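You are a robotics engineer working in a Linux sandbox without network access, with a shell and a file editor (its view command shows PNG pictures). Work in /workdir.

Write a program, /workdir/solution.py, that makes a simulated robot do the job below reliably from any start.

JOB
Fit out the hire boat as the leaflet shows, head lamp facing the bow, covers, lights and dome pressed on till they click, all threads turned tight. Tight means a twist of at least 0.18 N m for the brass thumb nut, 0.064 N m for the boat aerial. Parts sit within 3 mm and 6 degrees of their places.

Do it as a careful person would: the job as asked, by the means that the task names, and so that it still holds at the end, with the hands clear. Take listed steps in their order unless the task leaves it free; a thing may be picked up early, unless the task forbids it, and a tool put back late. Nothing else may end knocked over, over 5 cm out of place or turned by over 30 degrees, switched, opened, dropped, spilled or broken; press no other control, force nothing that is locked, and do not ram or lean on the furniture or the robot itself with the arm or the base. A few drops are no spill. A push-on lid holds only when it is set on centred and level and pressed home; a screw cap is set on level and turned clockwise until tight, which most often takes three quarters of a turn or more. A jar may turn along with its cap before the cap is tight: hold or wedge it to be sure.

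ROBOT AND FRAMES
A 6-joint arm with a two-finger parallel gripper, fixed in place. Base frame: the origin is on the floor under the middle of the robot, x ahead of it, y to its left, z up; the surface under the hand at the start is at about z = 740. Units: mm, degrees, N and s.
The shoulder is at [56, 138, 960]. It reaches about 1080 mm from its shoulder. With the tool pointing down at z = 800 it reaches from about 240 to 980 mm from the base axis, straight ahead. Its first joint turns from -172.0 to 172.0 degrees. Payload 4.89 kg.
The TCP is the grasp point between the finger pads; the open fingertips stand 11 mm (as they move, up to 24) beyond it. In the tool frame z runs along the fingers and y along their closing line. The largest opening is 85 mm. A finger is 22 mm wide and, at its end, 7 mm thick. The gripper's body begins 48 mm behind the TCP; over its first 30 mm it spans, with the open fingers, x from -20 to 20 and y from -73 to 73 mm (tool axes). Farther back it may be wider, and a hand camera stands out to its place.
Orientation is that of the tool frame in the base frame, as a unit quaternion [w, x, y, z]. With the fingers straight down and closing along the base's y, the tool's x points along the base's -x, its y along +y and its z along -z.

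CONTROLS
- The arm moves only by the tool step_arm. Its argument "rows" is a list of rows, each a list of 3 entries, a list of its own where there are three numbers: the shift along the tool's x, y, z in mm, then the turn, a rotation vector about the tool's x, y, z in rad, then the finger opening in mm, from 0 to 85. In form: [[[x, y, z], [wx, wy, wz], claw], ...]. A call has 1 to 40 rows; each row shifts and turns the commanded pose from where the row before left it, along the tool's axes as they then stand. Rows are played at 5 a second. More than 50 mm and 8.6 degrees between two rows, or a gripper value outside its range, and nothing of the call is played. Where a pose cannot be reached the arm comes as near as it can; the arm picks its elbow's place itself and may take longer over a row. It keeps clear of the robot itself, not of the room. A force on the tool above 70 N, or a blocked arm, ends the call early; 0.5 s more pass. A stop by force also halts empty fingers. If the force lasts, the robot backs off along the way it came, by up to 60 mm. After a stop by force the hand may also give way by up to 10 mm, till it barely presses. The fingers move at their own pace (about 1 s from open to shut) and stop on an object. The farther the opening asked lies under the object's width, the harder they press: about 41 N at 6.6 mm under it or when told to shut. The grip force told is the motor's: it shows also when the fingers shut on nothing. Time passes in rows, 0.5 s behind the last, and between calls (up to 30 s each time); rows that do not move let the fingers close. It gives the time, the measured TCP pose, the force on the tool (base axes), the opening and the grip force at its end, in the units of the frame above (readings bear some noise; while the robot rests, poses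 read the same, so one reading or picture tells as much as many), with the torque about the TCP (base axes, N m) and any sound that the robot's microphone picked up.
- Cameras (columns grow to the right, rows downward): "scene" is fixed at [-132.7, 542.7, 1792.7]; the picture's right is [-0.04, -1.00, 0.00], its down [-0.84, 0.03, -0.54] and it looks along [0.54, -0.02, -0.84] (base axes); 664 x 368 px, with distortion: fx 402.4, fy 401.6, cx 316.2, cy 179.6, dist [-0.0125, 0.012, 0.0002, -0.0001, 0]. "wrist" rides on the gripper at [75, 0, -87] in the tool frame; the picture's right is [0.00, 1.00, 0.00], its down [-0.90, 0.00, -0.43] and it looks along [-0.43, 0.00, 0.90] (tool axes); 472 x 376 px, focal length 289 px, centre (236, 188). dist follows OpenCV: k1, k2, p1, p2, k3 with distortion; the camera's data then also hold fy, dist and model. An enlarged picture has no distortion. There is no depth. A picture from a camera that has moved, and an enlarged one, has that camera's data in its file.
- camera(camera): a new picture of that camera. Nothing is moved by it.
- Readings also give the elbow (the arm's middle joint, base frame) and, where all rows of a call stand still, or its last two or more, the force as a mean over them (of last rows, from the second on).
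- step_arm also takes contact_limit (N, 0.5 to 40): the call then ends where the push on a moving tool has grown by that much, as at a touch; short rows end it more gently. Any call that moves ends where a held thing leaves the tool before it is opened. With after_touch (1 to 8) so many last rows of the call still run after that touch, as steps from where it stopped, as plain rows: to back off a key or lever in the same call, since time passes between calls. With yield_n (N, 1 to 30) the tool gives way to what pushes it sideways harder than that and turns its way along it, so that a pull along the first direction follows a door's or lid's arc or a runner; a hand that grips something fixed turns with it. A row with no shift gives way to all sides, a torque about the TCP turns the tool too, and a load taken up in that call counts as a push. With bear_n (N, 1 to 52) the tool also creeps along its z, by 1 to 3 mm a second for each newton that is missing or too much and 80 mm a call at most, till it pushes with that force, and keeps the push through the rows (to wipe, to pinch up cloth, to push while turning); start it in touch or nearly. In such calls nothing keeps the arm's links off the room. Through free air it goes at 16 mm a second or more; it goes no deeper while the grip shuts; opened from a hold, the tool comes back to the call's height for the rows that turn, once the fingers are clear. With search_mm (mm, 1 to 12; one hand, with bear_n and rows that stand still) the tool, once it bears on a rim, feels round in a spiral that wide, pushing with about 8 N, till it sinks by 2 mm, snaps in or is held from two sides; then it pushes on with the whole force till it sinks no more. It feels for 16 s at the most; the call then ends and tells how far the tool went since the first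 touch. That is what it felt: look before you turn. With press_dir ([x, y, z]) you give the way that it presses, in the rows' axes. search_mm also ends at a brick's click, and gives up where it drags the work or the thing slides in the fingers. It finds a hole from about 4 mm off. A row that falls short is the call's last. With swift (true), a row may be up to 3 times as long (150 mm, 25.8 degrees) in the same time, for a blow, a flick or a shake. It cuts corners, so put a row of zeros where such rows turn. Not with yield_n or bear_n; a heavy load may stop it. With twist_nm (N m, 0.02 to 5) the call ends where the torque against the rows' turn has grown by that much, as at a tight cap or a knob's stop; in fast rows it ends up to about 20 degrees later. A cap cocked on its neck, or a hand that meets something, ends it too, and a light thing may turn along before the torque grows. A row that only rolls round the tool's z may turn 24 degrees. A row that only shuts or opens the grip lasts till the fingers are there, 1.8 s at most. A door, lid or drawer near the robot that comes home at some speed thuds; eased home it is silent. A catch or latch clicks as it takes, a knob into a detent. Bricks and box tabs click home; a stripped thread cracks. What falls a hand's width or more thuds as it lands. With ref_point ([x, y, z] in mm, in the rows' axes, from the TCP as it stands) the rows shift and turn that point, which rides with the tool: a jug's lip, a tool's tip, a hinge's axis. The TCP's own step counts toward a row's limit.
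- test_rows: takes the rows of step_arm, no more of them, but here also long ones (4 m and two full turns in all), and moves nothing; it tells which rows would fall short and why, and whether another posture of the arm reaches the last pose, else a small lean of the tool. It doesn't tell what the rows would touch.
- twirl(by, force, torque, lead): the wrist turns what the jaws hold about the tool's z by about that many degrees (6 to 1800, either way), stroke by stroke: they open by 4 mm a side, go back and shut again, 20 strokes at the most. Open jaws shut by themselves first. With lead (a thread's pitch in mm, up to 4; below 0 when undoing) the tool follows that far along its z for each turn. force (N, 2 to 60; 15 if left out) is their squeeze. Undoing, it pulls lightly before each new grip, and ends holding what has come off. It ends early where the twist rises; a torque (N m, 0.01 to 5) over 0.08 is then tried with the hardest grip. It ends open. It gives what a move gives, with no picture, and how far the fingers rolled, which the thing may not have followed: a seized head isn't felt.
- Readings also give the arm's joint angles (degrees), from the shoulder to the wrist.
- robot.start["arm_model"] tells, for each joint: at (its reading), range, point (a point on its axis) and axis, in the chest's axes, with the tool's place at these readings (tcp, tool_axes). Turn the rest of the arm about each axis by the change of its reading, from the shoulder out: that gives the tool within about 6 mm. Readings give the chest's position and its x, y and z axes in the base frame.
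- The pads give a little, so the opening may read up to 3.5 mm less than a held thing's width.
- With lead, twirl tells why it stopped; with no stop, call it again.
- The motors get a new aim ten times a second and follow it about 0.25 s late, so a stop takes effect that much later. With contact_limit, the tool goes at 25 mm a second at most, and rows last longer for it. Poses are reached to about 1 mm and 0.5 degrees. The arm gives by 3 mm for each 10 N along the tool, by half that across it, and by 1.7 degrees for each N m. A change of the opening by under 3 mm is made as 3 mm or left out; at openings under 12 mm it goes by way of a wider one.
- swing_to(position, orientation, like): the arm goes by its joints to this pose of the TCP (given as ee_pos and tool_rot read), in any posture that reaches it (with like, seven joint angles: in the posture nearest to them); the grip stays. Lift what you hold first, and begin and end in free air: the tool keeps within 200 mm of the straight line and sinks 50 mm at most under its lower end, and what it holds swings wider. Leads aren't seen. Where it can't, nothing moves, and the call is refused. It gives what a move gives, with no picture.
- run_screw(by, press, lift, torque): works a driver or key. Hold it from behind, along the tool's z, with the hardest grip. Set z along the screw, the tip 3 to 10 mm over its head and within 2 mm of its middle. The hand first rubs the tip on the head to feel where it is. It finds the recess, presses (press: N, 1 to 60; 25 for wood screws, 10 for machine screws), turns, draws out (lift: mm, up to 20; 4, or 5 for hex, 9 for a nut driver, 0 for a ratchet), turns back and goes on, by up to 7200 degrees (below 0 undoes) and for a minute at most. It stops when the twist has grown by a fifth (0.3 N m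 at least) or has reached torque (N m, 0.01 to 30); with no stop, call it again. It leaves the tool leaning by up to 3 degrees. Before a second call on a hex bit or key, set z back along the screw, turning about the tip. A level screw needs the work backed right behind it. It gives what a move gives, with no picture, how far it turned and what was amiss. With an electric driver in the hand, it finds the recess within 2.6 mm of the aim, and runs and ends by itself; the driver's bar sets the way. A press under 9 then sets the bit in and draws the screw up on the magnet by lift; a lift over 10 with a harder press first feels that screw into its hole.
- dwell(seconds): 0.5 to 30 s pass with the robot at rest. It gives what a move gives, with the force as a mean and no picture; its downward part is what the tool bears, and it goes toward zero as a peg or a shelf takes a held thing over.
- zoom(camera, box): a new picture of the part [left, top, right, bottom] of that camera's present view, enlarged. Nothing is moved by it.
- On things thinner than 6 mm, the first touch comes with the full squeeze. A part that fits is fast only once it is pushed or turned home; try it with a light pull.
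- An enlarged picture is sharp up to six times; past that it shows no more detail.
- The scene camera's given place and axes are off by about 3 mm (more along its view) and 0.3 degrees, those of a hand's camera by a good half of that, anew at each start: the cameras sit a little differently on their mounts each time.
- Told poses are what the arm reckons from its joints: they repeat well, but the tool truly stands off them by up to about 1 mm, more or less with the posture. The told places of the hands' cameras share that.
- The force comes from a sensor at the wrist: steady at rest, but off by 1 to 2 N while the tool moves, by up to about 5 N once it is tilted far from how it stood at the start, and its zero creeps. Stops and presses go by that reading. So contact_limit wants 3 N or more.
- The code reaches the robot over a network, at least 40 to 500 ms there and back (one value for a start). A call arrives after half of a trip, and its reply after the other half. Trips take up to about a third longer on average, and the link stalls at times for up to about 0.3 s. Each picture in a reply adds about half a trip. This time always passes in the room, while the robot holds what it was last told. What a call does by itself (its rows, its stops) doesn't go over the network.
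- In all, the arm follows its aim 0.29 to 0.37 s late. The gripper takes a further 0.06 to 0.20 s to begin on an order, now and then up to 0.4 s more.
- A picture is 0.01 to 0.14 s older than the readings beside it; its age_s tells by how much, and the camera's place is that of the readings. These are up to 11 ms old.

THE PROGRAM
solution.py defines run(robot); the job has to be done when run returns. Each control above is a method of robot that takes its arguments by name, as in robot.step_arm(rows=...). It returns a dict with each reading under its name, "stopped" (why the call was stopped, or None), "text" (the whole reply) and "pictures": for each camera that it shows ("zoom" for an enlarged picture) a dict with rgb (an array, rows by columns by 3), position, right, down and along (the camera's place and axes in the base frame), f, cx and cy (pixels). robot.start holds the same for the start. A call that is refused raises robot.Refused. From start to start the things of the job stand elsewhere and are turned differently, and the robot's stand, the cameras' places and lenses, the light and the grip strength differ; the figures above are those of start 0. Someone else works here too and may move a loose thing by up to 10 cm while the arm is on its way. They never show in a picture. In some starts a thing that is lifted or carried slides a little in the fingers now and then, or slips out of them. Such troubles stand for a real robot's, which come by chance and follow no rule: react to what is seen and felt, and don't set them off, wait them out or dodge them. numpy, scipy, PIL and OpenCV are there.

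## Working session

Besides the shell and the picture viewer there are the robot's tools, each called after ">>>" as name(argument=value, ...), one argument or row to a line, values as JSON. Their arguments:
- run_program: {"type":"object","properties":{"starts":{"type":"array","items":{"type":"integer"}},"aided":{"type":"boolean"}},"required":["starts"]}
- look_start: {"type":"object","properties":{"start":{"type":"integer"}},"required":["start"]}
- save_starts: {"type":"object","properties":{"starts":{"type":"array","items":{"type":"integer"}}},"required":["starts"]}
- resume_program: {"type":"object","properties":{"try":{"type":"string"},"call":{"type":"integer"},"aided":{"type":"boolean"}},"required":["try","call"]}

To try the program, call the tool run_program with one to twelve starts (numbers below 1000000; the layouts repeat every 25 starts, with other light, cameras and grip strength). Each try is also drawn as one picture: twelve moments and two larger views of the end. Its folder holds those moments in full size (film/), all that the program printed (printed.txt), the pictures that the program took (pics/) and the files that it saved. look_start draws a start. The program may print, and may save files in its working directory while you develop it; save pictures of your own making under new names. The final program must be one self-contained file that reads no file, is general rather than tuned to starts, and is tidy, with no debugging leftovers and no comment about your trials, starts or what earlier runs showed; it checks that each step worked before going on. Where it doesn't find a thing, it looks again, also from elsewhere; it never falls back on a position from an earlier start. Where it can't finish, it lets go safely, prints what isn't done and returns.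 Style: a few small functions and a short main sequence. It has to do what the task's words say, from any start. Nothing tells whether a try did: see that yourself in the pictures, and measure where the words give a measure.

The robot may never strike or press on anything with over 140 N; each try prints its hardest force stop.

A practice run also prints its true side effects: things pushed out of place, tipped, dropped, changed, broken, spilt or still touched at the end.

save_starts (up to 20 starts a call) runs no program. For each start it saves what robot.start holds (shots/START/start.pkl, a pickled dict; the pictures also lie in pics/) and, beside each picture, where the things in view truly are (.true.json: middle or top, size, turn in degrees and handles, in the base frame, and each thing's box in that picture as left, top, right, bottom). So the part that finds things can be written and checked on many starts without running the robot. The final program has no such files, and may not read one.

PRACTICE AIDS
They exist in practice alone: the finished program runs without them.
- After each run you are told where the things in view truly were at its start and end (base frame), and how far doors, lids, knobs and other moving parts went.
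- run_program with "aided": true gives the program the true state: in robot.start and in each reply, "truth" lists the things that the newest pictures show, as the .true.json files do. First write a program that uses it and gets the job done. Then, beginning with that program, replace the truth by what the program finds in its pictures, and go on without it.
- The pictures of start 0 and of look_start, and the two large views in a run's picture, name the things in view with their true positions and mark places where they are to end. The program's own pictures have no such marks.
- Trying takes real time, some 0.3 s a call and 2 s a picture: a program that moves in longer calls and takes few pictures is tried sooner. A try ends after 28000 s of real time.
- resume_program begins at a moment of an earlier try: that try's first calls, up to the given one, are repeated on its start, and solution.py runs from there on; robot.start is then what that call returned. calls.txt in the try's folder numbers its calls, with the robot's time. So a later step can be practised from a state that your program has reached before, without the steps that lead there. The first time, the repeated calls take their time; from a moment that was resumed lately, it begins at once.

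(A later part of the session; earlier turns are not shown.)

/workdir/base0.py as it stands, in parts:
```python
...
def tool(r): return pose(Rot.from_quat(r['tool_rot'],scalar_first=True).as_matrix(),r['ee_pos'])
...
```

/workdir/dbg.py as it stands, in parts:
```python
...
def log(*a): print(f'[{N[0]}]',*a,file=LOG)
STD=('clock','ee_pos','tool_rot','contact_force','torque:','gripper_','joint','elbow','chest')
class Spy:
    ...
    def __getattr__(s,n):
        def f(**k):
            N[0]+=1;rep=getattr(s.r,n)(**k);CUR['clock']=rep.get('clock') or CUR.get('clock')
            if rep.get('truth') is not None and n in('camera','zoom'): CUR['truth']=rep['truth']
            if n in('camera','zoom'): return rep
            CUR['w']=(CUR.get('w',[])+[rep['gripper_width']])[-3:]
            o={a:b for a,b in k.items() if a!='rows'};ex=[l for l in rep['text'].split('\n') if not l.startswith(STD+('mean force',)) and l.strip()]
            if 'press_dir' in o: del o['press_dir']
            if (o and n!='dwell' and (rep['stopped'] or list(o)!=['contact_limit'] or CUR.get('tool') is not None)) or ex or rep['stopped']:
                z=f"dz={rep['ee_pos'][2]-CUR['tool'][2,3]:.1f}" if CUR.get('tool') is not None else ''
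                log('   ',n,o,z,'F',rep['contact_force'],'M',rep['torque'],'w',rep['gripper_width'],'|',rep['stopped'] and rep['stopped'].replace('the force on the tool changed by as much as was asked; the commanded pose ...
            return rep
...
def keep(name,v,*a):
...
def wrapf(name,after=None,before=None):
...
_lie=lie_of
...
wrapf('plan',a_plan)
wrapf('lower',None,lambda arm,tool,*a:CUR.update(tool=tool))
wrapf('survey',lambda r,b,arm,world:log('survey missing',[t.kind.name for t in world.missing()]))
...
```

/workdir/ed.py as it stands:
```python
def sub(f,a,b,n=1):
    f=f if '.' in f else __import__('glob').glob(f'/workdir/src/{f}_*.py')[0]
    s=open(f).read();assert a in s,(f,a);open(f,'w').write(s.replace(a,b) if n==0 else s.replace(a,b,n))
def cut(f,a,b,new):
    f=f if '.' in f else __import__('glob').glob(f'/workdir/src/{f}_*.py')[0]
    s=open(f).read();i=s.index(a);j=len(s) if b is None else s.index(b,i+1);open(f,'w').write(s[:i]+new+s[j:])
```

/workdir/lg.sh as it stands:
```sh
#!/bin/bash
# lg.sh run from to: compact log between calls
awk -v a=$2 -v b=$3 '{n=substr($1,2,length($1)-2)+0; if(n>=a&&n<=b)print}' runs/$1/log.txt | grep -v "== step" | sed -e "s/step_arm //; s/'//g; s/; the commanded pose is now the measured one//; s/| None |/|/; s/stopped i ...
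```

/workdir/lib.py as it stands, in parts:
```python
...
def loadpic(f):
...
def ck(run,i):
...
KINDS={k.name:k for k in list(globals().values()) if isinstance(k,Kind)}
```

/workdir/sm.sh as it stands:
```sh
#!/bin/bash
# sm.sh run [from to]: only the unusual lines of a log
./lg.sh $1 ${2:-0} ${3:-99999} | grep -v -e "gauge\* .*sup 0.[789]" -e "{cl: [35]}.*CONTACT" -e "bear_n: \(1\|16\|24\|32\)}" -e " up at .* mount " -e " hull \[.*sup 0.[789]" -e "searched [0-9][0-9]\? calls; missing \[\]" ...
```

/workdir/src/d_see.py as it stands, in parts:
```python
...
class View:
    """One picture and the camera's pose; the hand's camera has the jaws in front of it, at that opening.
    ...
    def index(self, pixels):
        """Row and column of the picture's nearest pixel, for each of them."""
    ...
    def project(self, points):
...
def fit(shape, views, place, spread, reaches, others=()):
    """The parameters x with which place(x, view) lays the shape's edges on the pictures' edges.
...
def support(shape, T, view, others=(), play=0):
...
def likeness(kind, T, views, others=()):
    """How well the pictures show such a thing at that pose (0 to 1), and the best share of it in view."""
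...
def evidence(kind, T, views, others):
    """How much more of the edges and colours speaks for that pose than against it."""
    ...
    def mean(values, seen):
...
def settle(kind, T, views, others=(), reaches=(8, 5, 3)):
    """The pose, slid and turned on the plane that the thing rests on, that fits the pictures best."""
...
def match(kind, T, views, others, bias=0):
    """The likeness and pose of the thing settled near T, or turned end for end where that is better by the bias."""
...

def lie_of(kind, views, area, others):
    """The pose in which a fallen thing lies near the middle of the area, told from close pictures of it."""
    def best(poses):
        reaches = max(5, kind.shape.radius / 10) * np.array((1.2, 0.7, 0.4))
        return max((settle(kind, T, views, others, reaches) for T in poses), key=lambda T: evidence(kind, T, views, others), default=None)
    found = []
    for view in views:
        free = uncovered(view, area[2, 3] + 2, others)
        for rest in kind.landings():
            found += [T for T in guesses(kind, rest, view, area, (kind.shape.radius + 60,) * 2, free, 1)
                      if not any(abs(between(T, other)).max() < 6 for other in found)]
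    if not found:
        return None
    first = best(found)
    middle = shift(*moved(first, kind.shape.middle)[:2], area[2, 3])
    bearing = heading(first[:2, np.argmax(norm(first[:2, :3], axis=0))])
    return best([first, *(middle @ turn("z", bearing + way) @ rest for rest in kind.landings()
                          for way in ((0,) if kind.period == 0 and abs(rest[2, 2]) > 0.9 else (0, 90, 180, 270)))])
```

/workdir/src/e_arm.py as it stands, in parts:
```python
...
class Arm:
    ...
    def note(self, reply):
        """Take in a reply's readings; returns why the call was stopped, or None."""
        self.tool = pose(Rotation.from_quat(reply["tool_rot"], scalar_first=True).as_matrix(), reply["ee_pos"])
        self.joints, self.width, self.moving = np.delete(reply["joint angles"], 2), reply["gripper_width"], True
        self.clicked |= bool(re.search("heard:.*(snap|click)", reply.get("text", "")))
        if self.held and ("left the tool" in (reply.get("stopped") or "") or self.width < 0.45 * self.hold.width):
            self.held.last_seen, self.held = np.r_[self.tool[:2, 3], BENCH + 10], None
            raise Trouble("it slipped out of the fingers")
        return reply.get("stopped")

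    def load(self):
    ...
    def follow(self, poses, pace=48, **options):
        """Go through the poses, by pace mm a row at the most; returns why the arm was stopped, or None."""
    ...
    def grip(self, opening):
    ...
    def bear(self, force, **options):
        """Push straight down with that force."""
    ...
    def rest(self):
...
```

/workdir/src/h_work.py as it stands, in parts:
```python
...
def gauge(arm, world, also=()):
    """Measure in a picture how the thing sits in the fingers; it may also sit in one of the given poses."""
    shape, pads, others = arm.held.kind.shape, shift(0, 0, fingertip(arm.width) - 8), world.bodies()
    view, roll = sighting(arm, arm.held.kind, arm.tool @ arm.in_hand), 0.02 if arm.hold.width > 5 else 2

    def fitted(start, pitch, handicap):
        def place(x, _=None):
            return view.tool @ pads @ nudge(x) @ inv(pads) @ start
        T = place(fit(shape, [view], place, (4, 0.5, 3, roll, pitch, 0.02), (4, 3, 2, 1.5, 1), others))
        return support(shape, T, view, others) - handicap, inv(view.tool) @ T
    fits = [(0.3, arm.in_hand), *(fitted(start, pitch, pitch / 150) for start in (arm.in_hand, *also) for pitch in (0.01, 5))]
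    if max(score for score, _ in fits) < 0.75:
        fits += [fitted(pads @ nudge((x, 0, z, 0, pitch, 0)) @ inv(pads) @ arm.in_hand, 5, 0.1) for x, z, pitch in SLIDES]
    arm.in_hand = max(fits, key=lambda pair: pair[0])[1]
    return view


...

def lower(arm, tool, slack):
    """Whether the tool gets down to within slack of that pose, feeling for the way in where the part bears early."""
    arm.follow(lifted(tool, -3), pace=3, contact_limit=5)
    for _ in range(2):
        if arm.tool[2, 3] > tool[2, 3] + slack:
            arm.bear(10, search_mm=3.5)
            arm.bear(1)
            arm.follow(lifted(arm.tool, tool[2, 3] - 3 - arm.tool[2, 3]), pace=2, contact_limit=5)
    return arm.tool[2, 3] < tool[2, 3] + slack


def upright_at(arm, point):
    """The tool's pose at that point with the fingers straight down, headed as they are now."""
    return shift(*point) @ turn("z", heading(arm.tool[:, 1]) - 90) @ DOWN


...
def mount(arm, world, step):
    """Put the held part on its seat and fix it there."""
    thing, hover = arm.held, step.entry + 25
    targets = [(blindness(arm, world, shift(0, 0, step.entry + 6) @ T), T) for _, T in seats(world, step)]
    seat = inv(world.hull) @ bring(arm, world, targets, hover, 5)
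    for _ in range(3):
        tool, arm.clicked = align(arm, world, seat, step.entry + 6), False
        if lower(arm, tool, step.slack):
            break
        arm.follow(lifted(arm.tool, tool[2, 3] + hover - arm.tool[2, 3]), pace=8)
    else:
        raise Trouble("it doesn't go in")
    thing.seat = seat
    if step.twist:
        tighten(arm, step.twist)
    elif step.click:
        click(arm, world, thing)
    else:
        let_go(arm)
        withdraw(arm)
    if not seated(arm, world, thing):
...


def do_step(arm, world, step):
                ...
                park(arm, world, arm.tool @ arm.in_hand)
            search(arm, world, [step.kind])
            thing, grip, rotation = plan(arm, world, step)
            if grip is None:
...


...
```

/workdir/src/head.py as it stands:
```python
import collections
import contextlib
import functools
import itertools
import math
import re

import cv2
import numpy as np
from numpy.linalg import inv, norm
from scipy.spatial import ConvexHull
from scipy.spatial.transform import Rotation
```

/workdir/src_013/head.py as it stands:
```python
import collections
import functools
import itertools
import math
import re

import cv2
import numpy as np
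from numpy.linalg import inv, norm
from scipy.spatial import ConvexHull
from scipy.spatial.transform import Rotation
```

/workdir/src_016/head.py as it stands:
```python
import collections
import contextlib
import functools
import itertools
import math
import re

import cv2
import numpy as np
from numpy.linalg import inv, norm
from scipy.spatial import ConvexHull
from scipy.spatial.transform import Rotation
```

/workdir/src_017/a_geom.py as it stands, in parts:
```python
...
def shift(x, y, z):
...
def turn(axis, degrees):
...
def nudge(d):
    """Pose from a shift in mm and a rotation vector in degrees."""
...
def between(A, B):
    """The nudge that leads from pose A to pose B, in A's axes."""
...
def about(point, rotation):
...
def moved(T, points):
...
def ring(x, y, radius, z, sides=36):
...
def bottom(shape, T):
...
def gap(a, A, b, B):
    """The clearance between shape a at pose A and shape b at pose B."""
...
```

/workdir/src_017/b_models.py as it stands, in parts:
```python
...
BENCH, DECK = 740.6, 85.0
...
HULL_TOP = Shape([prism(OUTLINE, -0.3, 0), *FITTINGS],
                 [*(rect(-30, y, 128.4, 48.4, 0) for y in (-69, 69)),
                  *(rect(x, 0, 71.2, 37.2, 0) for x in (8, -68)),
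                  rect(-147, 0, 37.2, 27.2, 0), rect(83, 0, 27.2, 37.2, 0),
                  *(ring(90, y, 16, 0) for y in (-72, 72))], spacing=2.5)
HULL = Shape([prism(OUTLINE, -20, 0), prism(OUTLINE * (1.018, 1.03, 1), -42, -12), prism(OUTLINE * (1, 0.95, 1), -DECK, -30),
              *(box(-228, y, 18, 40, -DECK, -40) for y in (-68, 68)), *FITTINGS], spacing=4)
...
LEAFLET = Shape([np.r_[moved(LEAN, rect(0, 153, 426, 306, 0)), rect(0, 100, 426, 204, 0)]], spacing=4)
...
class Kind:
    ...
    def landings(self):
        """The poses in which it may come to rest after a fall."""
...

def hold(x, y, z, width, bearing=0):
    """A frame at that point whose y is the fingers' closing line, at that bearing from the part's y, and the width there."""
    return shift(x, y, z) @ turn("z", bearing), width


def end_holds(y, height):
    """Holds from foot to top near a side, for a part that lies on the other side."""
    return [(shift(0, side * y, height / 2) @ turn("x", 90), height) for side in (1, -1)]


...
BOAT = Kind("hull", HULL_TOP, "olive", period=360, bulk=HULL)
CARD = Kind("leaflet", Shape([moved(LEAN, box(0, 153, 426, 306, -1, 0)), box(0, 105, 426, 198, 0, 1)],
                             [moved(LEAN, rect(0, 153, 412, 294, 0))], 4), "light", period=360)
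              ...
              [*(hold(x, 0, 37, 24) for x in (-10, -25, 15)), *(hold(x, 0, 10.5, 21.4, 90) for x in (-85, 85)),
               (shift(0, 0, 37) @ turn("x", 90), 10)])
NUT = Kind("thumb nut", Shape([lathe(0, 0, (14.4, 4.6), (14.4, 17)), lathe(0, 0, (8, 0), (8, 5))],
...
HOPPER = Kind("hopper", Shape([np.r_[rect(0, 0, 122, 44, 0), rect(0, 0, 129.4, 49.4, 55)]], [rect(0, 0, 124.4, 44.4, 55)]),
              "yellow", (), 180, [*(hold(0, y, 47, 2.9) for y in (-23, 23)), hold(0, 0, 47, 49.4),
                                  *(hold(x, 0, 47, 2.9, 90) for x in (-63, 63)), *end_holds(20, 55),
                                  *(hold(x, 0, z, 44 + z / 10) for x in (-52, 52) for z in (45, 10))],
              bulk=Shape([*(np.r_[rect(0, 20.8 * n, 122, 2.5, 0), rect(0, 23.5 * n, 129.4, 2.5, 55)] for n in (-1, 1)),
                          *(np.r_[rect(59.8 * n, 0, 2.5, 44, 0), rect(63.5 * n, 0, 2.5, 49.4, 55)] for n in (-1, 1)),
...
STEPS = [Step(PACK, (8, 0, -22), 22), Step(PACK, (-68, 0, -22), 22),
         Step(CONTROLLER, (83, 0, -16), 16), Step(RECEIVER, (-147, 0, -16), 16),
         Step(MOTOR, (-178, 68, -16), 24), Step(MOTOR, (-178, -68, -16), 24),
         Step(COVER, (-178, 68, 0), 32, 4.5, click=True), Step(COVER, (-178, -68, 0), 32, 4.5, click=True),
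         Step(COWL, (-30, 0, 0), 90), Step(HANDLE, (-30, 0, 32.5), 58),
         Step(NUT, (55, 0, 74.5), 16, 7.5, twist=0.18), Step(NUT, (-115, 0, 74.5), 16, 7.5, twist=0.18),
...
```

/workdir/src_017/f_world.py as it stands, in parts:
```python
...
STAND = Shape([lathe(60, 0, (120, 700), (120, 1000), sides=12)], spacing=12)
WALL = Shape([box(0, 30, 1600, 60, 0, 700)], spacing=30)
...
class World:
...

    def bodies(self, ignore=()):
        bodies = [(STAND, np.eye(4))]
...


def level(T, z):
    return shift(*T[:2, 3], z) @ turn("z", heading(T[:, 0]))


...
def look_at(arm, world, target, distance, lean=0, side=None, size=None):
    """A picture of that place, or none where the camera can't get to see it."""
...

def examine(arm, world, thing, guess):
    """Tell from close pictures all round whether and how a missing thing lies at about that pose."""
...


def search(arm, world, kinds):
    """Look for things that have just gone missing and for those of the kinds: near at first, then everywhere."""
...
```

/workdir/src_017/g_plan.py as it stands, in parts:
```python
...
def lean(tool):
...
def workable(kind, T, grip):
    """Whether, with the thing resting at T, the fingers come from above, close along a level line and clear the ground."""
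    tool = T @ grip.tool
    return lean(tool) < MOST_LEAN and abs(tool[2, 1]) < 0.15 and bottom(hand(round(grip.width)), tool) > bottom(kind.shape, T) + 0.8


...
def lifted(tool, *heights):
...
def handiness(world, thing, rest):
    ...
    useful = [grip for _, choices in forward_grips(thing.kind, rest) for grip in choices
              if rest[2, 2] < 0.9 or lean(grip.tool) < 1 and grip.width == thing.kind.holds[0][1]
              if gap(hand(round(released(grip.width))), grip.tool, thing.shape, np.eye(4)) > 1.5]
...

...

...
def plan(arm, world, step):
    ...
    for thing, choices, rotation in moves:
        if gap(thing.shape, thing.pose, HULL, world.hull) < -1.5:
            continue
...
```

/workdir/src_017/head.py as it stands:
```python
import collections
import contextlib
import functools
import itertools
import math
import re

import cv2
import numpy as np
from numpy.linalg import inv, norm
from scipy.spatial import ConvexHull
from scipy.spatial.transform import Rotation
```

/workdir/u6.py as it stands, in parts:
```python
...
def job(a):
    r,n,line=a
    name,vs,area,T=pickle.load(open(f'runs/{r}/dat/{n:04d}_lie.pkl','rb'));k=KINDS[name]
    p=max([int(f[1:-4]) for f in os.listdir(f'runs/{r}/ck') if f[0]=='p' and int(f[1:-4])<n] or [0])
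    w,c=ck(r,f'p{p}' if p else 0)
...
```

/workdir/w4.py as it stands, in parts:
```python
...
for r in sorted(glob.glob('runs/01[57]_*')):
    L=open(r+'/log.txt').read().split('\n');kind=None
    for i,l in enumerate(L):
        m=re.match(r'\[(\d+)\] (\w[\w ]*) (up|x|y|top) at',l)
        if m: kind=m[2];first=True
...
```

View /workdir/tmp/a.png

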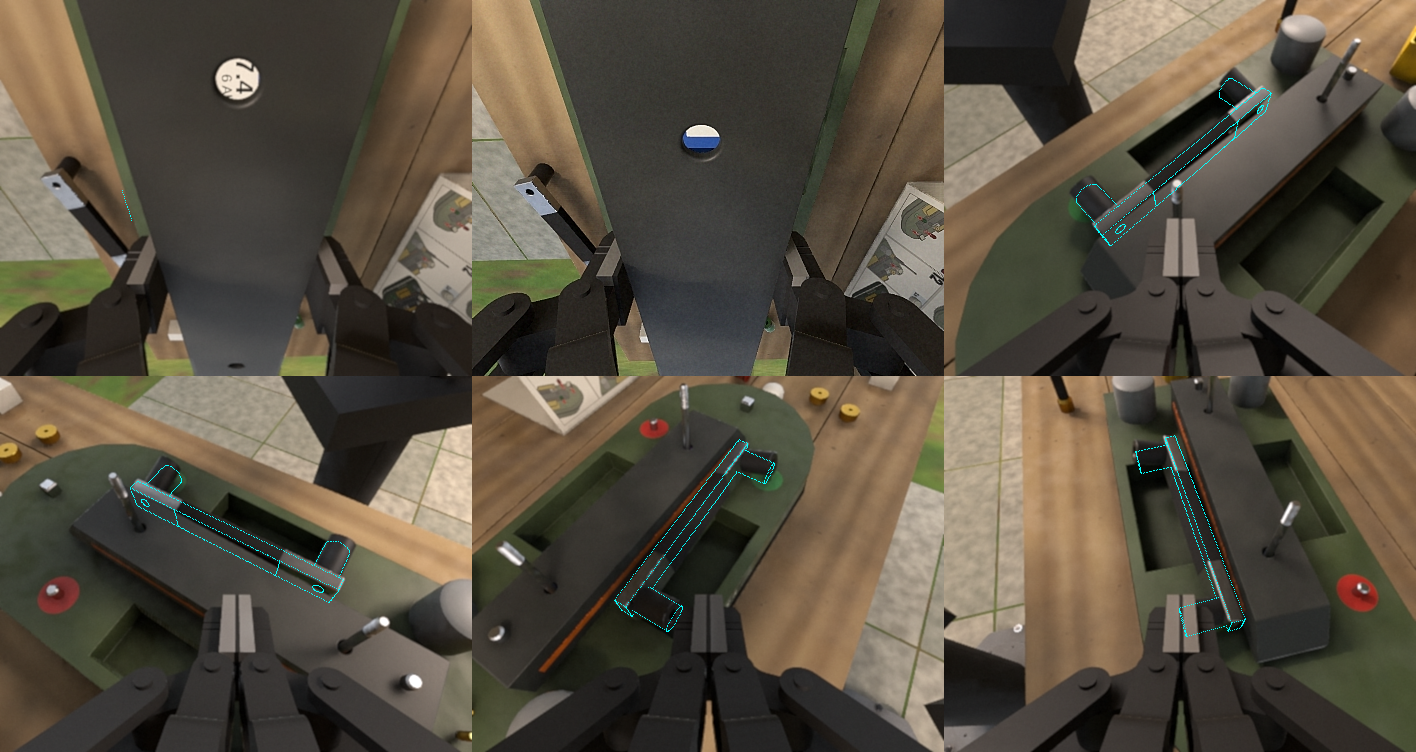

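```bash
cd /workdir; cat > w5.py <<'E'
from lib import *
for r in sorted(glob.glob('runs/01[35-9]_*')+glob.glob('runs/02*')):
    if len(sys.argv)>1 and not re.search(sys.argv[1],r): continue
    L=open(r+'/log.txt').read().split('\n');kind=None
    for i,l in enumerate(L):
        m=re.match(r'\[(\d+)\] (\w[\w ]*?) (?:(up|x|y|top) )?at',l)
        if m: kind=m[2];what=re.search('mount|haul|right|drag|$',l)[0]
        if 'left the tool' in l and 'FORCED' not in L[i-1]+L[i-2]:
            nxt=next((x for x in L[i+1:i+25] if re.match(r'\[(\d+)\] '+kind+' ',x)),'')
            m=re.match(r'\[(\d+)\] [\w ]*? (?:(up|x|y|top) )?at \[(.*?)\]',nxt);n=int(l[1:l.index(']')]);pos=''
            if m:
                w,c=ck(r[5:],0) if os.path.exists(r+'/ck/0.pkl') else (None,None)
                try: pos=moved(inv(w.hull),[float(a) for a in m[3].split()]).round()
                except Exception: pos=m[3]
            print(r[5:],n,kind,what,re.search(r'row \d+',l)[0],'->',m and m[2],pos)
E
python3 w5.py 2>&1 | tail -40
```

```text
013_start2 391 aerial mount row 5 -> None 
013_start3 40 power pack mount row 6 -> None [304.   1. -85.]
013_start3 55 power pack mount row 4 -> None [545. 152. -85.]
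013_start3 603 head lamp haul row 4 -> None [235. 138. -85.]
013_start4 156 drive motor mount row 6 -> None [-529. -172.  -85.]
013_start4 497 hopper mount row 7 -> None [-309.   78.  -85.]
013_start6 243 motor cover mount row 5 -> None [-722.  174.  -62.]
013_start6 737 green light right row 7 -> None [473.  31. -73.]
016_start25 110 power pack mount row 6 -> up [444.  74. -84.]
016_start25 633 cowl mount row 8 -> up [-135. -143.  -85.]
016_start25 971 aerial mount row 15 -> up [-321.  -37.  -85.]
016_start25 1893 red light haul row 6 -> x [-468.    5.  -73.]
016_start27 67 power pack mount row 5 -> up [553.  -1. -85.]
016_start28 544 handle mount row 6 -> up [ 154. -177.  -85.]
016_start29 952 red light haul row 13 -> x [305. -37. -73.]
017_start56 356 handle mount row 20 -> None 
017_start56 806 aerial mount row 25 -> up [-263.  -58.  -85.]
017_start56 997 hopper mount row 16 -> up [-309.   41.  -85.]
017_start59 184 drive motor mount row 6 -> up [-407.  100.  -85.]
017_start59 443 handle mount row 5 -> up [ 183. -172.  -84.]
017_start59 779 red light right row 4 -> top [ 243. -170.  -55.]
017_start60 366 thumb nut mount row 6 -> top [ 315. -193.  -68.]
```

```bash
cd /workdir; cat >> src/d_see.py <<'E'


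def propped(kind, T, views, others):
    """The pose near T that fits the pictures best, where the thing may also lean on something."""
    def fitted(axis, lean):
        def place(x, _=None):
            return about(moved(T, middle), turn(axis, lean)) @ T @ about(middle, nudge(x))
        return place(fit(kind.shape, views, place, (6, 6, 6, 15, 15, 15 if kind.period else 0.01), (8, 6, 4, 3, 2), others))
    middle = kind.shape.middle
    poses = [fitted(*start) for start in (("x", 0), *itertools.product("xy", (-20, 20)))]
    return max(poses, key=lambda T: evidence(kind, T, views, others))
E
cat > w6.py <<'E'
from lib import *
import multiprocessing as mp
def job(a):
    r,n,line=a
    name,vs,area,T=pickle.load(open(f'runs/{r}/dat/{n:04d}_lie.pkl','rb'));k=KINDS[name]
    if T is None: return None
    p=max([int(f[1:-4]) for f in os.listdir(f'runs/{r}/ck') if f[0]=='p' and int(f[1:-4])<n] or [0])
    w,c=ck(r,f'p{p}' if p else 0)
    m=area[:3,3];o=[(s,B) for s,B in w.bodies() if s is not k.bulk and norm((moved(B,s.middle)-m)[:2])>25 or s is HULL or B[2,3]>800]
    views=[View(p,cc,50) for p,cc in vs];t0=time.time()
    P=propped(k,T,views,o)
    return r,n,name,[likeness(k,X,views,o)[0] for X in (T,P)],[evidence(k,X,views,o) for X in (T,P)],math.degrees(math.acos(min(1,T[2,:3]@P[2,:3]))),math.degrees(math.acos(P[2,2])),moved(P,k.shape.middle)[2]-moved(T,k.shape.middle)[2],line,time.time()-t0
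jobs=[]
for r in sorted(glob.glob('runs/'+sys.argv[1])):
    seen=collections.Counter()
    for l in open(r+'/log.txt'):
        if 'examine' in l and '_lie' in ''.join(os.listdir(r+'/dat')):
            key=re.sub(r'[-\d.]+','',l).replace(' ','');seen[key]+=1;like=float(re.search(r'like (\S+)',l)[1])
            if seen[key]<=(4 if 'NOT' in l else 1) and like<.7: jobs.append((r[5:],int(l[1:l.index(']')]),l.strip()))
print(len(jobs))
R=[x for x in mp.Pool(2).map(job,jobs) if x];pickle.dump(R,open('tmp/w6.pkl','wb'))
for r,n,name,l,e,a,tilt,dz,line,t in R:
    if l[1]-l[0]>.05 or a>7 and l[1]>.2: print(r[-2:],n,name,np.round(l,2),np.round(e),'by %.0f tilt %.0f dz %.0f'%(a,tilt,dz),'|',re.sub(r'.*like \S+','',line),'NOT'*('NOT' in line))
print(np.mean([x[-1] for x in R]))
E
timeout 570 python3 w6.py '01[67]_*'
```

```text
154
25 475 motor cover [0.68 0.72] [675. 717.] by 20 tilt 91 dz 2 |  true d1 tilt90 
25 561 motor cover [0.63 0.65] [688. 704.] by 17 tilt 90 dz 1 |  true d1 tilt90 vouched 
25 902 thumb nut [0.7  0.76] [365. 390.] by 9 tilt 90 dz 2 |  true d1 tilt90 
25 1539 green light [0.72 0.78] [387. 411.] by 1 tilt 179 dz 2 |  NOT
25 1642 red light [0.76 0.77] [295. 299.] by 8 tilt 91 dz 2 |   vouched 
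25 1770 red light [0.08 0.19] [-90. -34.] by 38 tilt 38 dz 0 |  NOT
26 320 drive motor [0.6  0.63] [711. 752.] by 16 tilt 89 dz 1 |  true d2 tilt90 
26 339 drive motor [0.58 0.61] [695. 736.] by 15 tilt 89 dz 1 |  true d2 tilt90 vouched 
26 596 red light [0.64 0.66] [363. 374.] by 11 tilt 91 dz 1 |  true d2 tilt90 vouched 
26 822 green light [0.66 0.67] [317. 321.] by 18 tilt 90 dz 1 |   vouched 
26 939 red light [0.75 0.81] [273. 288.] by 9 tilt 90 dz 1 |  true d2 tilt90 
27 541 motor cover [0.61 0.64] [675. 705.] by 17 tilt 90 dz 1 |  true d1 tilt90 vouched 
27 631 cowl [0.52 0.58] [2162. 2316.] by 5 tilt 175 dz -0 |  true d1 tilt178 
28 51 green light [0.72 0.74] [337. 343.] by 20 tilt 91 dz 1 |   vouched 
29 267 drive motor [0.07 0.12] [-275. -169.] by 18 tilt 162 dz -9 |  true d37 tilt0 NOT
29 286 drive motor [0.64 0.66] [679. 707.] by 20 tilt 90 dz 0 |  true d0 tilt90 
29 451 cowl [0.11 0.17] [-285. -156.] by 7 tilt 95 dz -10 |  true d1541 tilt90 NOT
29 758 green light [0.76 0.77] [351. 327.] by 12 tilt 90 dz 0 |  
29 941 red light [0.1  0.18] [-49. -10.] by 34 tilt 34 dz -4 |  true d143 tilt126 NOT
30 433 motor cover [0.61 0.67] [640. 719.] by 20 tilt 89 dz 1 |  true d1 tilt89 
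30 1062 thumb nut [0.73 0.78] [394. 419.] by 0 tilt 90 dz 2 |  true d2 tilt90 vouched 
31 178 green light [0.72 0.71] [292. 297.] by 19 tilt 91 dz -0 |   vouched 
31 969 handle [0.23 0.2 ] [413. 303.] by 15 tilt 90 dz 3 |  true d285 tilt180 NOT
31 1305 hopper [0.57 0.63] [1474. 1581.] by 0 tilt 180 dz -2 |  true d1 tilt180 
31 1414 hopper [0.6  0.66] [1560. 1678.] by 0 tilt 180 dz -2 |  
31 1881 green light [0.77 0.77] [308. 320.] by 19 tilt 91 dz -1 |  
32 49 power pack [0.76 0.85] [1290. 1385.] by 0 tilt 0 dz 2 |  true d2 tilt0 NOT
32 63 red light [0.63 0.71] [325. 365.] by 15 tilt 91 dz 2 |  true d1 tilt90 
32 115 power pack [0.6  0.72] [1061. 1222.] by 0 tilt 0 dz 2 |  true d15 tilt0 NOT
32 163 power pack [0.74 0.82] [1231. 1341.] by 0 tilt 0 dz 2 |  true d1 tilt0 NOT
51 926 red light [0.61 0.61] [350. 356.] by 10 tilt 91 dz -1 |  true d1 tilt90 vouched 
56 392 handle [0.24 0.41] [ 872. 1292.] by 20 tilt 108 dz 6 |  true d7 tilt108 NOT
56 404 handle [0.22 0.38] [ 773. 1184.] by 20 tilt 108 dz 6 |  true d48 tilt108 NOT
59 250 drive motor [0.6  0.61] [727. 728.] by 15 tilt 90 dz -0 |  true d1 tilt90 vouched 
0.49264475764060506
```

```bash
cd /workdir; cat > tmp/e.py <<'E'
import sys;sys.path.insert(0,'/workdir')
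from ed import *
cut('d','\n\ndef propped',None,'')
sub('d','def lie_of(','''def propped(kind, T, views, others):
    """The pose near T in which the thing leans on something, where that fits the pictures clearly better; else T."""
    def fitted(start):
        def place(x, _=None):
            return T @ about(kind.shape.middle, start @ nudge(x))
        return place(fit(kind.shape, views, place, (6, 6, 6, 15, 15, 15 if kind.period else 0.01), (8, 6, 4, 3, 2), others))
    poses = [fitted(turn(axis, angle)) for axis in ("xyz" if kind.period else "xy") for angle in (-20, 0, 20)]
    flat, *leaning = (evidence(kind, pose_, views, others) for pose_ in (T, *poses))
    return poses[np.argmax(leaning)] if max(leaning) > flat + 0.25 * abs(flat) else T


def lie_of(''')
sub('d','''    return best([first, *(middle @ turn("z", bearing + way) @ rest for rest in kind.landings()
                          for way in ((0,) if kind.period == 0 and abs(rest[2, 2]) > 0.9 else (0, 90, 180, 270)))])
''','''    turned = [middle @ turn("z", bearing + way) @ rest for rest in kind.landings()
              for way in ((0,) if kind.period == 0 and abs(rest[2, 2]) > 0.9 else (0, 90, 180, 270))]
    return propped(kind, best([first, *turned]), views, others)
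''')
sub('g','close along a level line and clear','close along a fairly level line and clear')
sub('g','abs(tool[2, 1]) < 0.15','abs(tool[2, 1]) < 0.5')
sub('g','if gap(thing.shape, thing.pose, HULL, world.hull) < -1.5:','if bottom(thing.shape, thing.pose) < BENCH + 20 and gap(thing.shape, thing.pose, HULL, world.hull) < -1.5:')
sub('g','lean(grip.tool) < 1 and grip.width == thing.kind.holds[0][1]','lean(grip.tool) < 5 and grip.width == thing.kind.holds[0][1]')
sub('b','''def hold(x, y, z, width, bearing=0):
    """A frame at that point whose y is the fingers' closing line, at that bearing from the part's y, and the width there."""
    return shift(x, y, z) @ turn("z", bearing), width''','''def hold(x, y, z, width, bearing=0, slope=0):
    """A frame at that point whose y is the fingers' closing line, at that bearing and slope, and the width there."""
    return shift(x, y, z) @ turn("z", bearing) @ turn("x", slope), width''')
sub('b','(shift(0, 0, 37) @ turn("x", 90), 10)]','hold(0, 0, 37, 10, slope=90)]')
sub('b','return [(shift(0, side * y, height / 2) @ turn("x", 90), height) for side in (1, -1)]','return [hold(0, side * y, height / 2, height, slope=90) for side in (1, -1)]')
sub('b','*(hold(0, y, 47, 2.9) for y in (-23, 23))','*(hold(0, 23 * n, 47, 2.9, 0, -2.8 * n) for n in (-1, 1))')
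sub('b','*(hold(x, 0, 47, 2.9, 90) for x in (-63, 63))','*(hold(63 * n, 0, 47, 2.9, 90, 3.7 * n) for n in (-1, 1))')
sub('h','0.02 if arm.hold.width > 5 else 2','0.02 if arm.hold.width > 5 else 0.5')
cut('h','def lower(','def upright_at','''def lower(arm, tool, step):
    """Whether the part gets down to its seat with the tool at that pose; where it bears early, push or feel for the way in."""
    def height():
        return arm.tool[2, 3] - tool[2, 3]
    arm.follow(lifted(tool, -3), pace=3, contact_limit=5)
    for attempt in range(3):
        if height() > step.slack:
            arm.bear(10, **({} if attempt == 0 and height() < step.entry - 10 else {"search_mm": 3.5}))
            arm.bear(1)
            arm.follow(lifted(arm.tool, -3 - height()), pace=2, contact_limit=5)
    return height() < step.slack


''')
sub('h','lower(arm, tool, step.slack)','lower(arm, tool, step)')
sub('h','''    for _ in range(3):
        tool, arm.clicked''','''    for _ in range(2):
        tool, arm.clicked''')
sub('f','def examine(','''def check_hull(arm, world):
    """Look at the whole hull from above, since it slides when it is pushed."""
    views, others = look_at(arm, world, world.hull[:3, 3], 400), world.bodies([BOAT])
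    known = level(world.hull, BENCH + DECK)
    for starts in ([known], [shift(*offset) @ known for radius in (40, 80) for offset in ring(0, 0, radius, 0, radius // 7)]):
        poses = [settle(BOAT, T, views, others, (25, 15, 10, 6, 4)) for T in starts]
        score, T = max(((likeness(BOAT, T, views, others)[0], T) for T in poses), key=lambda match: match[0])
        if score > 0.4:
            world.hull = T
            return


def examine(''')
sub('h','''            search(arm, world, [step.kind])
''','''            check_hull(arm, world)
            search(arm, world, [step.kind])
''')
E
python3 tmp/e.py; python3 - <<'E'
from lib import *
for f,w in HOPPER.holds[:5]: print(f[:3,2],f[:3,3],w)
E
```

```text
[ 0.   -0.05  1.  ] [  0. -23.  47.] 2.9
[0.   0.05 1.  ] [ 0. 23. 47.] 2.9
[0. 0. 1.] [ 0.  0. 47.] 49.4
[-0.06  0.    1.  ] [-63.   0.  47.] 2.9
[ 0.06 -0.    1.  ] [63.  0. 47.] 2.9
```

```bash
cd /workdir; cat > w7.py <<'E'
from lib import *
import lib
r='017_start56';w,c=ck(r,9);H=w.hull.copy()
fs=[f for f in sorted(glob.glob(f'runs/{r}/pics/*_wrist.png')) if 390<int(f.split('/')[-1].split('_')[0])<830]
V=[View(loadpic(f),c,0) for f in fs];d=[norm(v.project(H[:3,3])-v.centre) for v in V]
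rng=np.random.default_rng(0)
for k in np.argsort(d)[:2]:
    v=V[k];lib.look_at=lambda *a:[v];print(fs[k],round(d[k]),norm(v.eye-H[:3,3]))
    for m in (0,10,12,20,30,45,60,80,100):
        a=rng.uniform(0,360);w.hull=shift(m*math.cos(a),m*math.sin(a),0)@H@turn('z',rng.normal()*m/10);t0=time.time();check_hull(None,w)
        print(m,between(H,w.hull)[[0,1,5]],round(likeness(BOAT,w.hull,[v],w.bodies([BOAT]))[0],2),round(time.time()-t0,1))
    w.hull=H
    for i in range(19): w.things[i].pose,w.things[i].seat=None,shift(*STEPS[i].seat)
    print('all mounted',likeness(BOAT,w.hull,[v],w.bodies([BOAT])));w,c=ck(r,9)
E
python3 w7.py
```

```text
runs/017_start56/pics/593_wrist.png 31 321.3841049156644
0 [-0.03 -0.39 -0.01] 0.43 0.1
10 [-0.06 -0.41  0.  ] 0.44 0.0
12 [ 0.01 -0.39 -0.01] 0.43 0.0
20 [12.83 15.35  1.89] 0.08 0.5
30 [-29.5   -5.43  -3.8 ] 0.07 0.5
45 [31.52 32.12  0.19] 0.03 0.5
60 [-0.08 -0.4  -0.01] 0.44 0.5
80 [30.52 73.95 -5.86] 0.02 0.5
100 [ 52.54 -85.08  -3.16] 0.0 0.5
all mounted (np.float64(0.22981795828556154), np.float64(0.3471686343323533))
runs/017_start56/pics/431_wrist.png 38 243.512155510972
0 [ 0.  0. -0.] 0.19 0.5
10 [10.    0.26  1.37] 0.08 0.5
12 [  4.1  -11.28   0.42] 0.04 0.5
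20 [-12.7  -15.45   0.19] 0.04 0.5
30 [-29.82  -3.28  -2.77] 0.03 0.5
45 [-24.06 -38.02   0.99] 0.02 0.5
60 [ 27.79 -53.18  -1.26] 0.01 0.6
80 [57.63 55.49  4.33] 0.0 0.5
100 [-99.37  11.21   3.55] 0.01 0.5
all mounted (np.float64(0.056628112811292104), np.float64(0.16539106666133818))
```

```bash
cd /workdir; python3 - <<'E'
from ed import *
cut('f','def check_hull(','def examine(','''def check_hull(arm, world):
    """Look at the whole hull from above, since it slides when it is pushed."""
    def fitted(offset, yaw):
        start = shift(*offset) @ level(world.hull, BENCH + DECK) @ turn("z", yaw)
        T = settle(BOAT, start, [view], world.bodies([BOAT], start), (12, 8, 5, 3))
        return support(HULL_TOP, T, view, world.bodies([BOAT], T)), T
    for view in look_at(arm, world, world.hull[:3, 3], 420):
        for radii, yaws in (((0, 14), (0,)), (range(0, 101, 17), (-8, 0, 8))):
            offsets = np.vstack([ring(0, 0, radius, 0, 1 + radius // 3) for radius in radii])
            score, T = max(itertools.starmap(fitted, itertools.product(offsets, yaws)), key=lambda match: match[0])
            if score > 0.5:
                world.hull = T
                break


''')
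cut('f','    def bodies(','def level','''    def bodies(self, ignore=(), hull=None):
        """Shape and pose of all that is known, with the mounted parts on the hull at its own pose or at the given one."""
        bodies, hull = [(STAND, np.eye(4))], self.hull if hull is None else hull
        if hull is not None and BOAT not in ignore:
            bodies.append((HULL, hull))
        if self.card is not None and CARD not in ignore:
            behind = moved(inv(self.area) @ self.card, (0, 215, 0))[1]
            bodies += [(LEAFLET, self.card), (WALL, self.area @ shift(0, behind, 0))]
        return bodies + [(thing.shape, thing.pose if thing.seat is None else hull @ thing.seat) for thing in self.things
                         if thing not in ignore and (thing.pose is not None or thing.seat is not None)]


''')
sub('w7.py',"round(likeness(BOAT,w.hull,[v],w.bodies([BOAT]))[0],2)","round(support(HULL_TOP,w.hull,v,w.bodies([BOAT])),2)")
sub('w7.py',"likeness(BOAT,w.hull,[v],w.bodies([BOAT])))","support(HULL_TOP,w.hull,v,w.bodies([BOAT])))")
E
python3 w7.py
```

```text
runs/017_start56/pics/593_wrist.png 31 321.3841049156644
0 [-0.08 -0.41 -0.02] 0.76 0.1
10 [-0.07 -0.38  0.  ] 0.77 0.1
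12 [ 0.04 -0.39 -0.01] 0.76 0.1
20 [ 0.04 -0.37 -0.02] 0.76 0.1
30 [-8.89 -0.41 -0.03] 0.57 0.1
45 [-0.02 -0.42 -0.01] 0.76 5.9
60 [-0.06 -0.41 -0.02] 0.76 5.4
80 [-0.1  -0.41 -0.01] 0.76 5.8
100 [22.34 -0.42 -0.01] 0.53 5.8
all mounted 0.6956539
runs/017_start56/pics/431_wrist.png 38 243.512155510972
0 [ 0.33  1.12 -0.06] 0.75 0.1
10 [ 0.27  1.15 -0.04] 0.75 0.1
12 [ 0.24  1.   -0.01] 0.74 0.1
20 [ 0.32  1.05 -0.07] 0.74 0.1
30 [0.63 0.93 0.06] 0.74 6.0
45 [ 0.31  1.15 -0.05] 0.75 6.4
60 [0.69 1.03 0.03] 0.74 6.8
80 [ 0.31  1.03 -0.01] 0.74 5.7
100 [-99.37  11.21   3.55] 0.11 5.3
all mounted 0.6571161
```

```bash
cd /workdir; python3 - <<'E'
from ed import *
sub('f','for radii, yaws in (((0, 14), (0,)), (range(0, 101, 17), (-8, 0, 8))):','for radii, yaws, least in (((0, 14), (0,), 0.65), (range(0, 120, 17), (-8, 0, 8), 0.5)):')
sub('f','if score > 0.5:\n                world.hull','if score > least:\n                world.hull')
sub('dbg.py',"wrapf('lower',","""def a_chk(r,b,arm,world):
    v=CUR['view'];d=between(b[0],world.hull);su=support(HULL_TOP,world.hull,v,world.bodies([BOAT]))
    if N[0]==b[1] or abs(d).max()>3 or su<.68: log('  overview',d[[0,1,5]],f'sup {su:.2f}',N[0]-b[1]);keep('over',v,world.hull)
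wrapf('check_hull',a_chk,lambda arm,world:(world.hull,N[0]))
wrapf('lower',""")
sub('dbg.py',"if not l.startswith(STD+('mean force',))","if not l.startswith(STD+('mean force','stops so far'))")
E
for s in 50 53 54 55 58 59 60; do echo "## $s"; ./sm.sh 017_start$s | grep -v -e twirl -e " ex" -e "haul\|right" -e "lamp kept" -e "w 2.[89]" -e "examine.*like 0.[5-9]" -e "survey missing \[\]" -e " end$"| cut -c1-110; done
```

```text
## 50
[79] {bear_n: 10, search_mm: 3.5} dz=0.3 w 35.9 | went: [-1.0, -0.5, -0.4]
[250] {bear_n: 10, search_mm: 3.5} dz=3.9 w 45.6 | row 5: SANK | went: [2.5, 1.0, -4.6]
[299] gauge [-0.1 -0.1 -1.1 0. -1.2 -0. ] sup 0.85 w 23.9
[303] gauge [ 1. 0.1 -1.1 0. 0. -0. ] sup 0.86 w 23.9
[311] {bear_n: 10, search_mm: 3.5} dz=2.4 w 23.9 | went: [-1.6, -0.1, -1.4]
[376] {bear_n: 10, search_mm: 3.5} dz=7.1 w 29.2 | went: [-0.3, -0.5, -0.8]
[441] gauge [-0.2 -0.3 -1.7 0.8 0. -0. ] sup 0.87 w 2.7
[442] hull [-0.4 0.7 0.8 0.1 -0.1 0.3] sup 0.63
[445] gauge [ 0.1 0.1 0.8 -0.6 0.8 -0. ] sup 0.93 w 2.7
[457] {bear_n: 10, search_mm: 3.5} dz=-1.2 w 2.7 | row 5: SANK | went: [0.3, -1.1, -25.6]
[459] {cl: 5} dz=-1.3 w 2.7 | 
[479] gauge [ 0.5 -0.5 1. -2.2 1.1 -0. ] sup 0.86 w 2.7
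[487] {bear_n: 10, search_mm: 3.5} dz=-1.7 w 2.7 | row 5: SANK | went: [0.4, 2.0, -24.0]
[489] {cl: 5} dz=-1.4 w 2.7 | 
[505] gauge [-1. -0.2 -0.4 0. 1.6 -0. ] sup 0.94 w 42.0
[528] confirm [-0. 1.5 0.7 4.3 0. 0.1] like 0.72
[602] hull [ 0.4 -0.4 -0.8 0. -0.1 0.1] sup 0.69
[701] gauge [ 0.7 0. -1.5 0. 0. 0. ] sup 0.97 w 22.9
[706] hull [ 0.5 -0.3 -0.8 0. 0.2 0.4] sup 0.66
[728] !! pick it lies otherwise than planned for w [31.5, 55.6, 55.6]
[743] gauge [-2.9 -0.4 2.5 -0. 8.2 -0. ] sup 0.91 w 35.3
[747] gauge [-3.8 0.1 3.8 -0. 0. -0. ] sup 0.53 w 35.3
[751] gauge [-1.1 0.2 1.2 -0. 0. -0. ] sup 0.61 w 35.3
[755] gauge [ 3.2 0.3 -3.5 -0. 0. -0. ] sup 0.61 w 35.3
## 53
[31] survey missing [aerial]
[60] gauge [ 0.1 -0.1 4.9 0. 0. -0. ] sup 0.91 w 36.0
[118] gauge [ 0.5 -0. 3. -0. 0. -0. ] sup 0.92 w 36.0
[144] gauge [ 0.6 -0.1 -0.8 -0. 0. 0. ] sup 0.83 w 36.0
[242] {bear_n: 10, search_mm: 3.5} dz=0.4 w 28.0 | row 5: SANK | went: [0.8, 0.3, -20.7]
[260] gauge* [ 0.4 -0.2 -1.3 -0. 0. 0. ] sup 0.62 w 45.8
[263] gauge [-0.1 -0. 0.3 -0. 1.4 -0. ] sup 0.81 w 45.8
[308] {bear_n: 10, search_mm: 3.5} dz=4.2 w 45.5 | row 5: SANK | went: [1.7, 1.4, -4.3]
[344] {bear_n: 10, search_mm: 3.5} dz=2.3 w 53.9 | went: [0.0, 2.2, -0.9]
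[365] gauge [ 1.3 -0.2 -2. -0. 0. -0. ] sup 0.88 w 24.1
[369] gauge [ 0.7 -0.1 -0.4 -0. 1.9 -0. ] sup 0.87 w 24.1
[377] {bear_n: 10, search_mm: 3.5} dz=2.1 w 24.1 | went: [-1.2, -1.1, -2.5]
[474] gauge [-0.5 0. 1.6 0. -0. -0. ] sup 0.68 w 8.0
[482] gauge [ 0.2 -0. -0.9 -0. -0. 0. ] sup 0.65 w 8.0
[509] hull [-1.5 -1.4 0. 0.1 -0.1 0.1] sup 0.66
[513] hull [ 1.1 -0.6 0.3 0. -0. 0.8] sup 0.66
[517] hull [-0.7 0.2 -0.3 -0. 0. -0.5] sup 0.63
[542] gauge* [-0.5 -0.2 0.1 0. -0. 0. ] sup 0.55 w 49.7
[545] gauge [ 0.6 0.6 -1.1 -0. -0. -0. ] sup 0.68 w 49.7
[578] hull [ 0. -1.3 -0.1 -0. 0. 0.8] sup 0.65
[582] hull [-0. 0.3 -0.1 0. -0. 0.2] sup 0.63
[607] gauge [ 0.2 -0.2 -1.2 0. 0. -0. ] sup 0.90 w 42.0
[612] hull [-0.7 -0.2 0.4 0. 0.1 -0.2] sup 0.66
[616] hull [ 0.6 0.6 -0.3 -0.2 -0.1 -0.1] sup 0.66
[620] hull [-0.1 0.3 -0.1 0. -0. -0. ] sup 0.64
[676] gauge [-0.2 -0. -1.4 -0. 0. -0. ] sup 0.91 w 22.8
[677] hull [ 0.9 -0.9 0.5 0.1 0.1 0.3] sup 0.66
[680] gauge [ 0.6 -0. -1.1 -0. 0. -0. ] sup 0.91 w 22.8
[681] hull [ 0.1 0.2 -0.1 0. 0. -0. ] sup 0.63
[688] {bear_n: 10, search_mm: 3.5} dz=6.0 w 22.8 | row 5: SANK | went: [1.8, -1.4, -2.4]
[709] gauge* [-3.1 1.1 4.9 -2.8 -6.1 60. ] sup 0.69 w 33.2
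[712] gauge [ 1.3 0.9 -2.6 -0. 3.3 0. ] sup 0.86 w 33.2
[775] gauge [-1.1 0. 2. 0. 0. 0. ] sup 0.90 w 22.4
[779] gauge [ 1.7 -0. -3.2 -0. 0. -0. ] sup 0.95 w 22.4
[780] hull [-0.1 -0.3 -0.2 -0. -0.1 0. ] sup 0.63
[787] {bear_n: 10, search_mm: 3.5} dz=7.3 w 22.4 | row 5: SANK | went: [2.0, 0.6, -2.1]
[821] {bear_n: 10, search_mm: 3.5} dz=3.0 w 35.7 | row 5: SANK | went: [1.9, 0.5, -7.5]
## 54
[62] !! pick it lies otherwise than planned for w [44.3, 56.5, 56.5]
[132] gauge [ 0.4 0. -0.6 -0. -0.9 0. ] sup 0.91 w 26.0
[196] {bear_n: 10, search_mm: 3.5} dz=0.2 w 27.5 | row 5: SANK | went: [1.0, 0.6, -21.5]
[266] {bear_n: 10, search_mm: 3.5} dz=2.9 w 46.0 | row 5: SANK | went: [3.2, 0.6, -4.7]
[320] gauge [ 0.8 0. -0.9 -0. -0. -0. ] sup 0.86 w 23.9
[410] gauge [ 0.6 -0. -1.3 -0. 0. -0. ] sup 0.72 w 7.6
[440] gauge [-0. -0.2 -1. 0.4 0. -0. ] sup 0.87 w 2.7
[452] {bear_n: 10, search_mm: 3.5} dz=-1.3 w 2.7 | row 5: SANK | went: [2.2, -0.8, -1.0]
[454] {cl: 5} dz=-1.3 w 2.7 | 
[474] gauge [ 0.5 -0.6 0.7 -1.9 0.9 -0. ] sup 0.88 w 2.7
[486] {bear_n: 10, search_mm: 3.5} dz=-2.1 w 2.7 | row 5: SANK | went: [0.9, 1.1, -24.6]
[488] {cl: 5} dz=-2.1 w 2.7 | 
[504] gauge [-0.6 -0.2 1.3 -0. -0. 0. ] sup 0.90 w 42.0
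[621] {bear_n: 10, search_mm: 3.5} dz=5.3 w 22.9 | row 5: SANK | went: [-1.1, -1.2, -1.8]
[641] gauge* [-0.8 -0.5 2.2 -4.2 -8.6 44.9] sup 0.62 w 32.8
[644] gauge [-0.9 -2.4 -1.5 0. 9.6 -0. ] sup 0.95 w 32.8
[709] gauge [ 0.4 -0. -0.9 0. 0. 0. ] sup 0.97 w 22.9
[717] {bear_n: 10, search_mm: 3.5} dz=5.7 w 22.9 | went: [-1.9, 0.8, -2.6]
[750] {bear_n: 10, search_mm: 3.5} dz=3.0 w 35.3 | row 5: SANK | went: [0.8, -0.2, -6.0]
## 55
[198] {bear_n: 10, search_mm: 3.5} dz=1.0 w 27.7 | went: [-0.5, 0.1, -0.1]
[226] {cl: 5} dz=-1.4 w 28.1 | 
[257] {bear_n: 10, search_mm: 3.5} dz=2.1 w 45.7 | went: [-0.8, -0.8, 0.1]
[296] cowl up at [474. 303. 741.] drag
[473] {bear_n: 10, search_mm: 3.5} dz=7.1 w 29.9 | went: [0.4, 0.6, -0.5]
[504] gauge [-0.4 -0. 1.1 0. 0. 0. ] sup 0.73 w 7.6
[587] !! confirm something isnt where it was seen w [14.0, 61.9, 61.9]
[610] gauge [-0.4 0.1 0.9 0. 1.4 -0. ] sup 0.91 w 42.1
## 58
[31] survey missing [aerial]
[248] {bear_n: 10, search_mm: 3.5} dz=0.3 w 28.1 | row 5: SANK | went: [1.9, 1.7, -22.9]
[326] cowl up at [545. 343. 741.] drag
[393] gauge [ 0.5 -0.1 -1.3 0. -0. -0. ] sup 0.83 w 24.1
[397] gauge [-0.9 0.1 0.4 0. -1.5 -0. ] sup 0.85 w 24.1
[467] {bear_n: 10, search_mm: 3.5} dz=7.2 w 29.2 | row 5: SANK | went: [0.4, -1.4, -0.3]
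[502] {bear_n: 10, search_mm: 3.5} dz=2.6 w 7.9 | row 5: SANK | went: [0.3, 4.3, -9.2]
[747] gauge [ 0.5 -0. -1. -0. 0. 0. ] sup 0.97 w 22.7
[751] {bear_n: 10, search_mm: 3.5} dz=6.3 w 22.7 | went: [1.8, -4.1, -3.0]
[783] {bear_n: 10, search_mm: 3.5} dz=2.1 w 35.6 | row 5: SANK | went: [0.1, -3.0, -7.4]
## 59
[184] {} w 0.0 | row 6: the held thing left the tool | 
[184] !! pick SLIP w [48.9, 28.1, 0.0]
[370] {bear_n: 10, search_mm: 3.5} dz=2.0 w 46.0 | row 5: SANK | went: [3.1, 0.9, -4.9]
[381] cowl up at [384. 421. 741.] drag
[443] {} w 0.0 | row 5: the held thing left the tool | heard: thud
[476] gauge [ 1. 0. -1.4 0. -0. 0. ] sup 0.89 w 23.9
[574] gauge [-0.3 -0.1 1.5 0. -0. 0. ] sup 0.70 w 7.5
[586] gauge [ 0.3 0. -1. 0. 0. 0. ] sup 0.77 w 7.5
[678] gauge [-1. -0.4 0.3 0. -0. 0. ] sup 0.93 w 42.1
[694] {bear_n: 10, search_mm: 3.5} dz=2.5 w 42.1 | row 5: SANK | went: [-3.9, -0.1, 0.2]
[749] gauge [-0.5 0. 1. 0. 0. 0. ] sup 0.95 w 22.9
[753] gauge [ 0.5 -0. -1. -0. 0. 0. ] sup 0.95 w 22.9
[779] {} w 0.0 | row 4: the held thing left the tool | 
[779] !! park SLIP w [22.9, 22.9, 0.0]
[912] {bear_n: 10, search_mm: 3.5} dz=3.3 w 35.1 | row 5: SANK | went: [-0.9, -0.5, -6.1]
## 60
[73] gauge [ 0.1 -0. 5.2 0. 0. -0. ] sup 0.96 w 36.0
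[177] gauge [ 1.1 0.1 2.9 -0. -0. 0. ] sup 0.86 w 27.5
[215] {bear_n: 10, search_mm: 3.5} dz=2.4 w 45.9 | went: [0.2, -0.7, -0.1]
[251] {bear_n: 10, search_mm: 3.5} dz=1.3 w 45.9 | went: [0.9, 0.8, -3.0]
[366] {} w 0.0 | row 6: the held thing left the tool | heard: thud
[487] {bear_n: 10, search_mm: 3.5} dz=7.0 w 29.2 | went: [-1.2, -1.0, -1.0]
[530] {bear_n: 10, search_mm: 3.5} dz=1.9 w 7.1 | row 5: SANK | went: [-1.1, 4.4, -9.1]
[544] seated? True 5
[558] gauge [-1.4 0.8 1.9 -0.7 1. -0. ] sup 0.95 w 2.7
[597] {bear_n: 10, search_mm: 3.5} dz=-2.2 w 2.7 | row 5: SANK | went: [-0.9, 0.5, -24.8]
[599] {cl: 5} dz=-2.2 w 2.7 | 
[615] gauge [-0.9 0. 0.8 -0. -1.7 0. ] sup 0.89 w 42.2
[620] gauge [-0.1 -0. -0.1 0. 2.3 -0. ] sup 0.95 w 42.2
[725] {bear_n: 10, search_mm: 3.5} dz=6.0 w 22.4 | went: [0.2, -0.5, -2.3]
```

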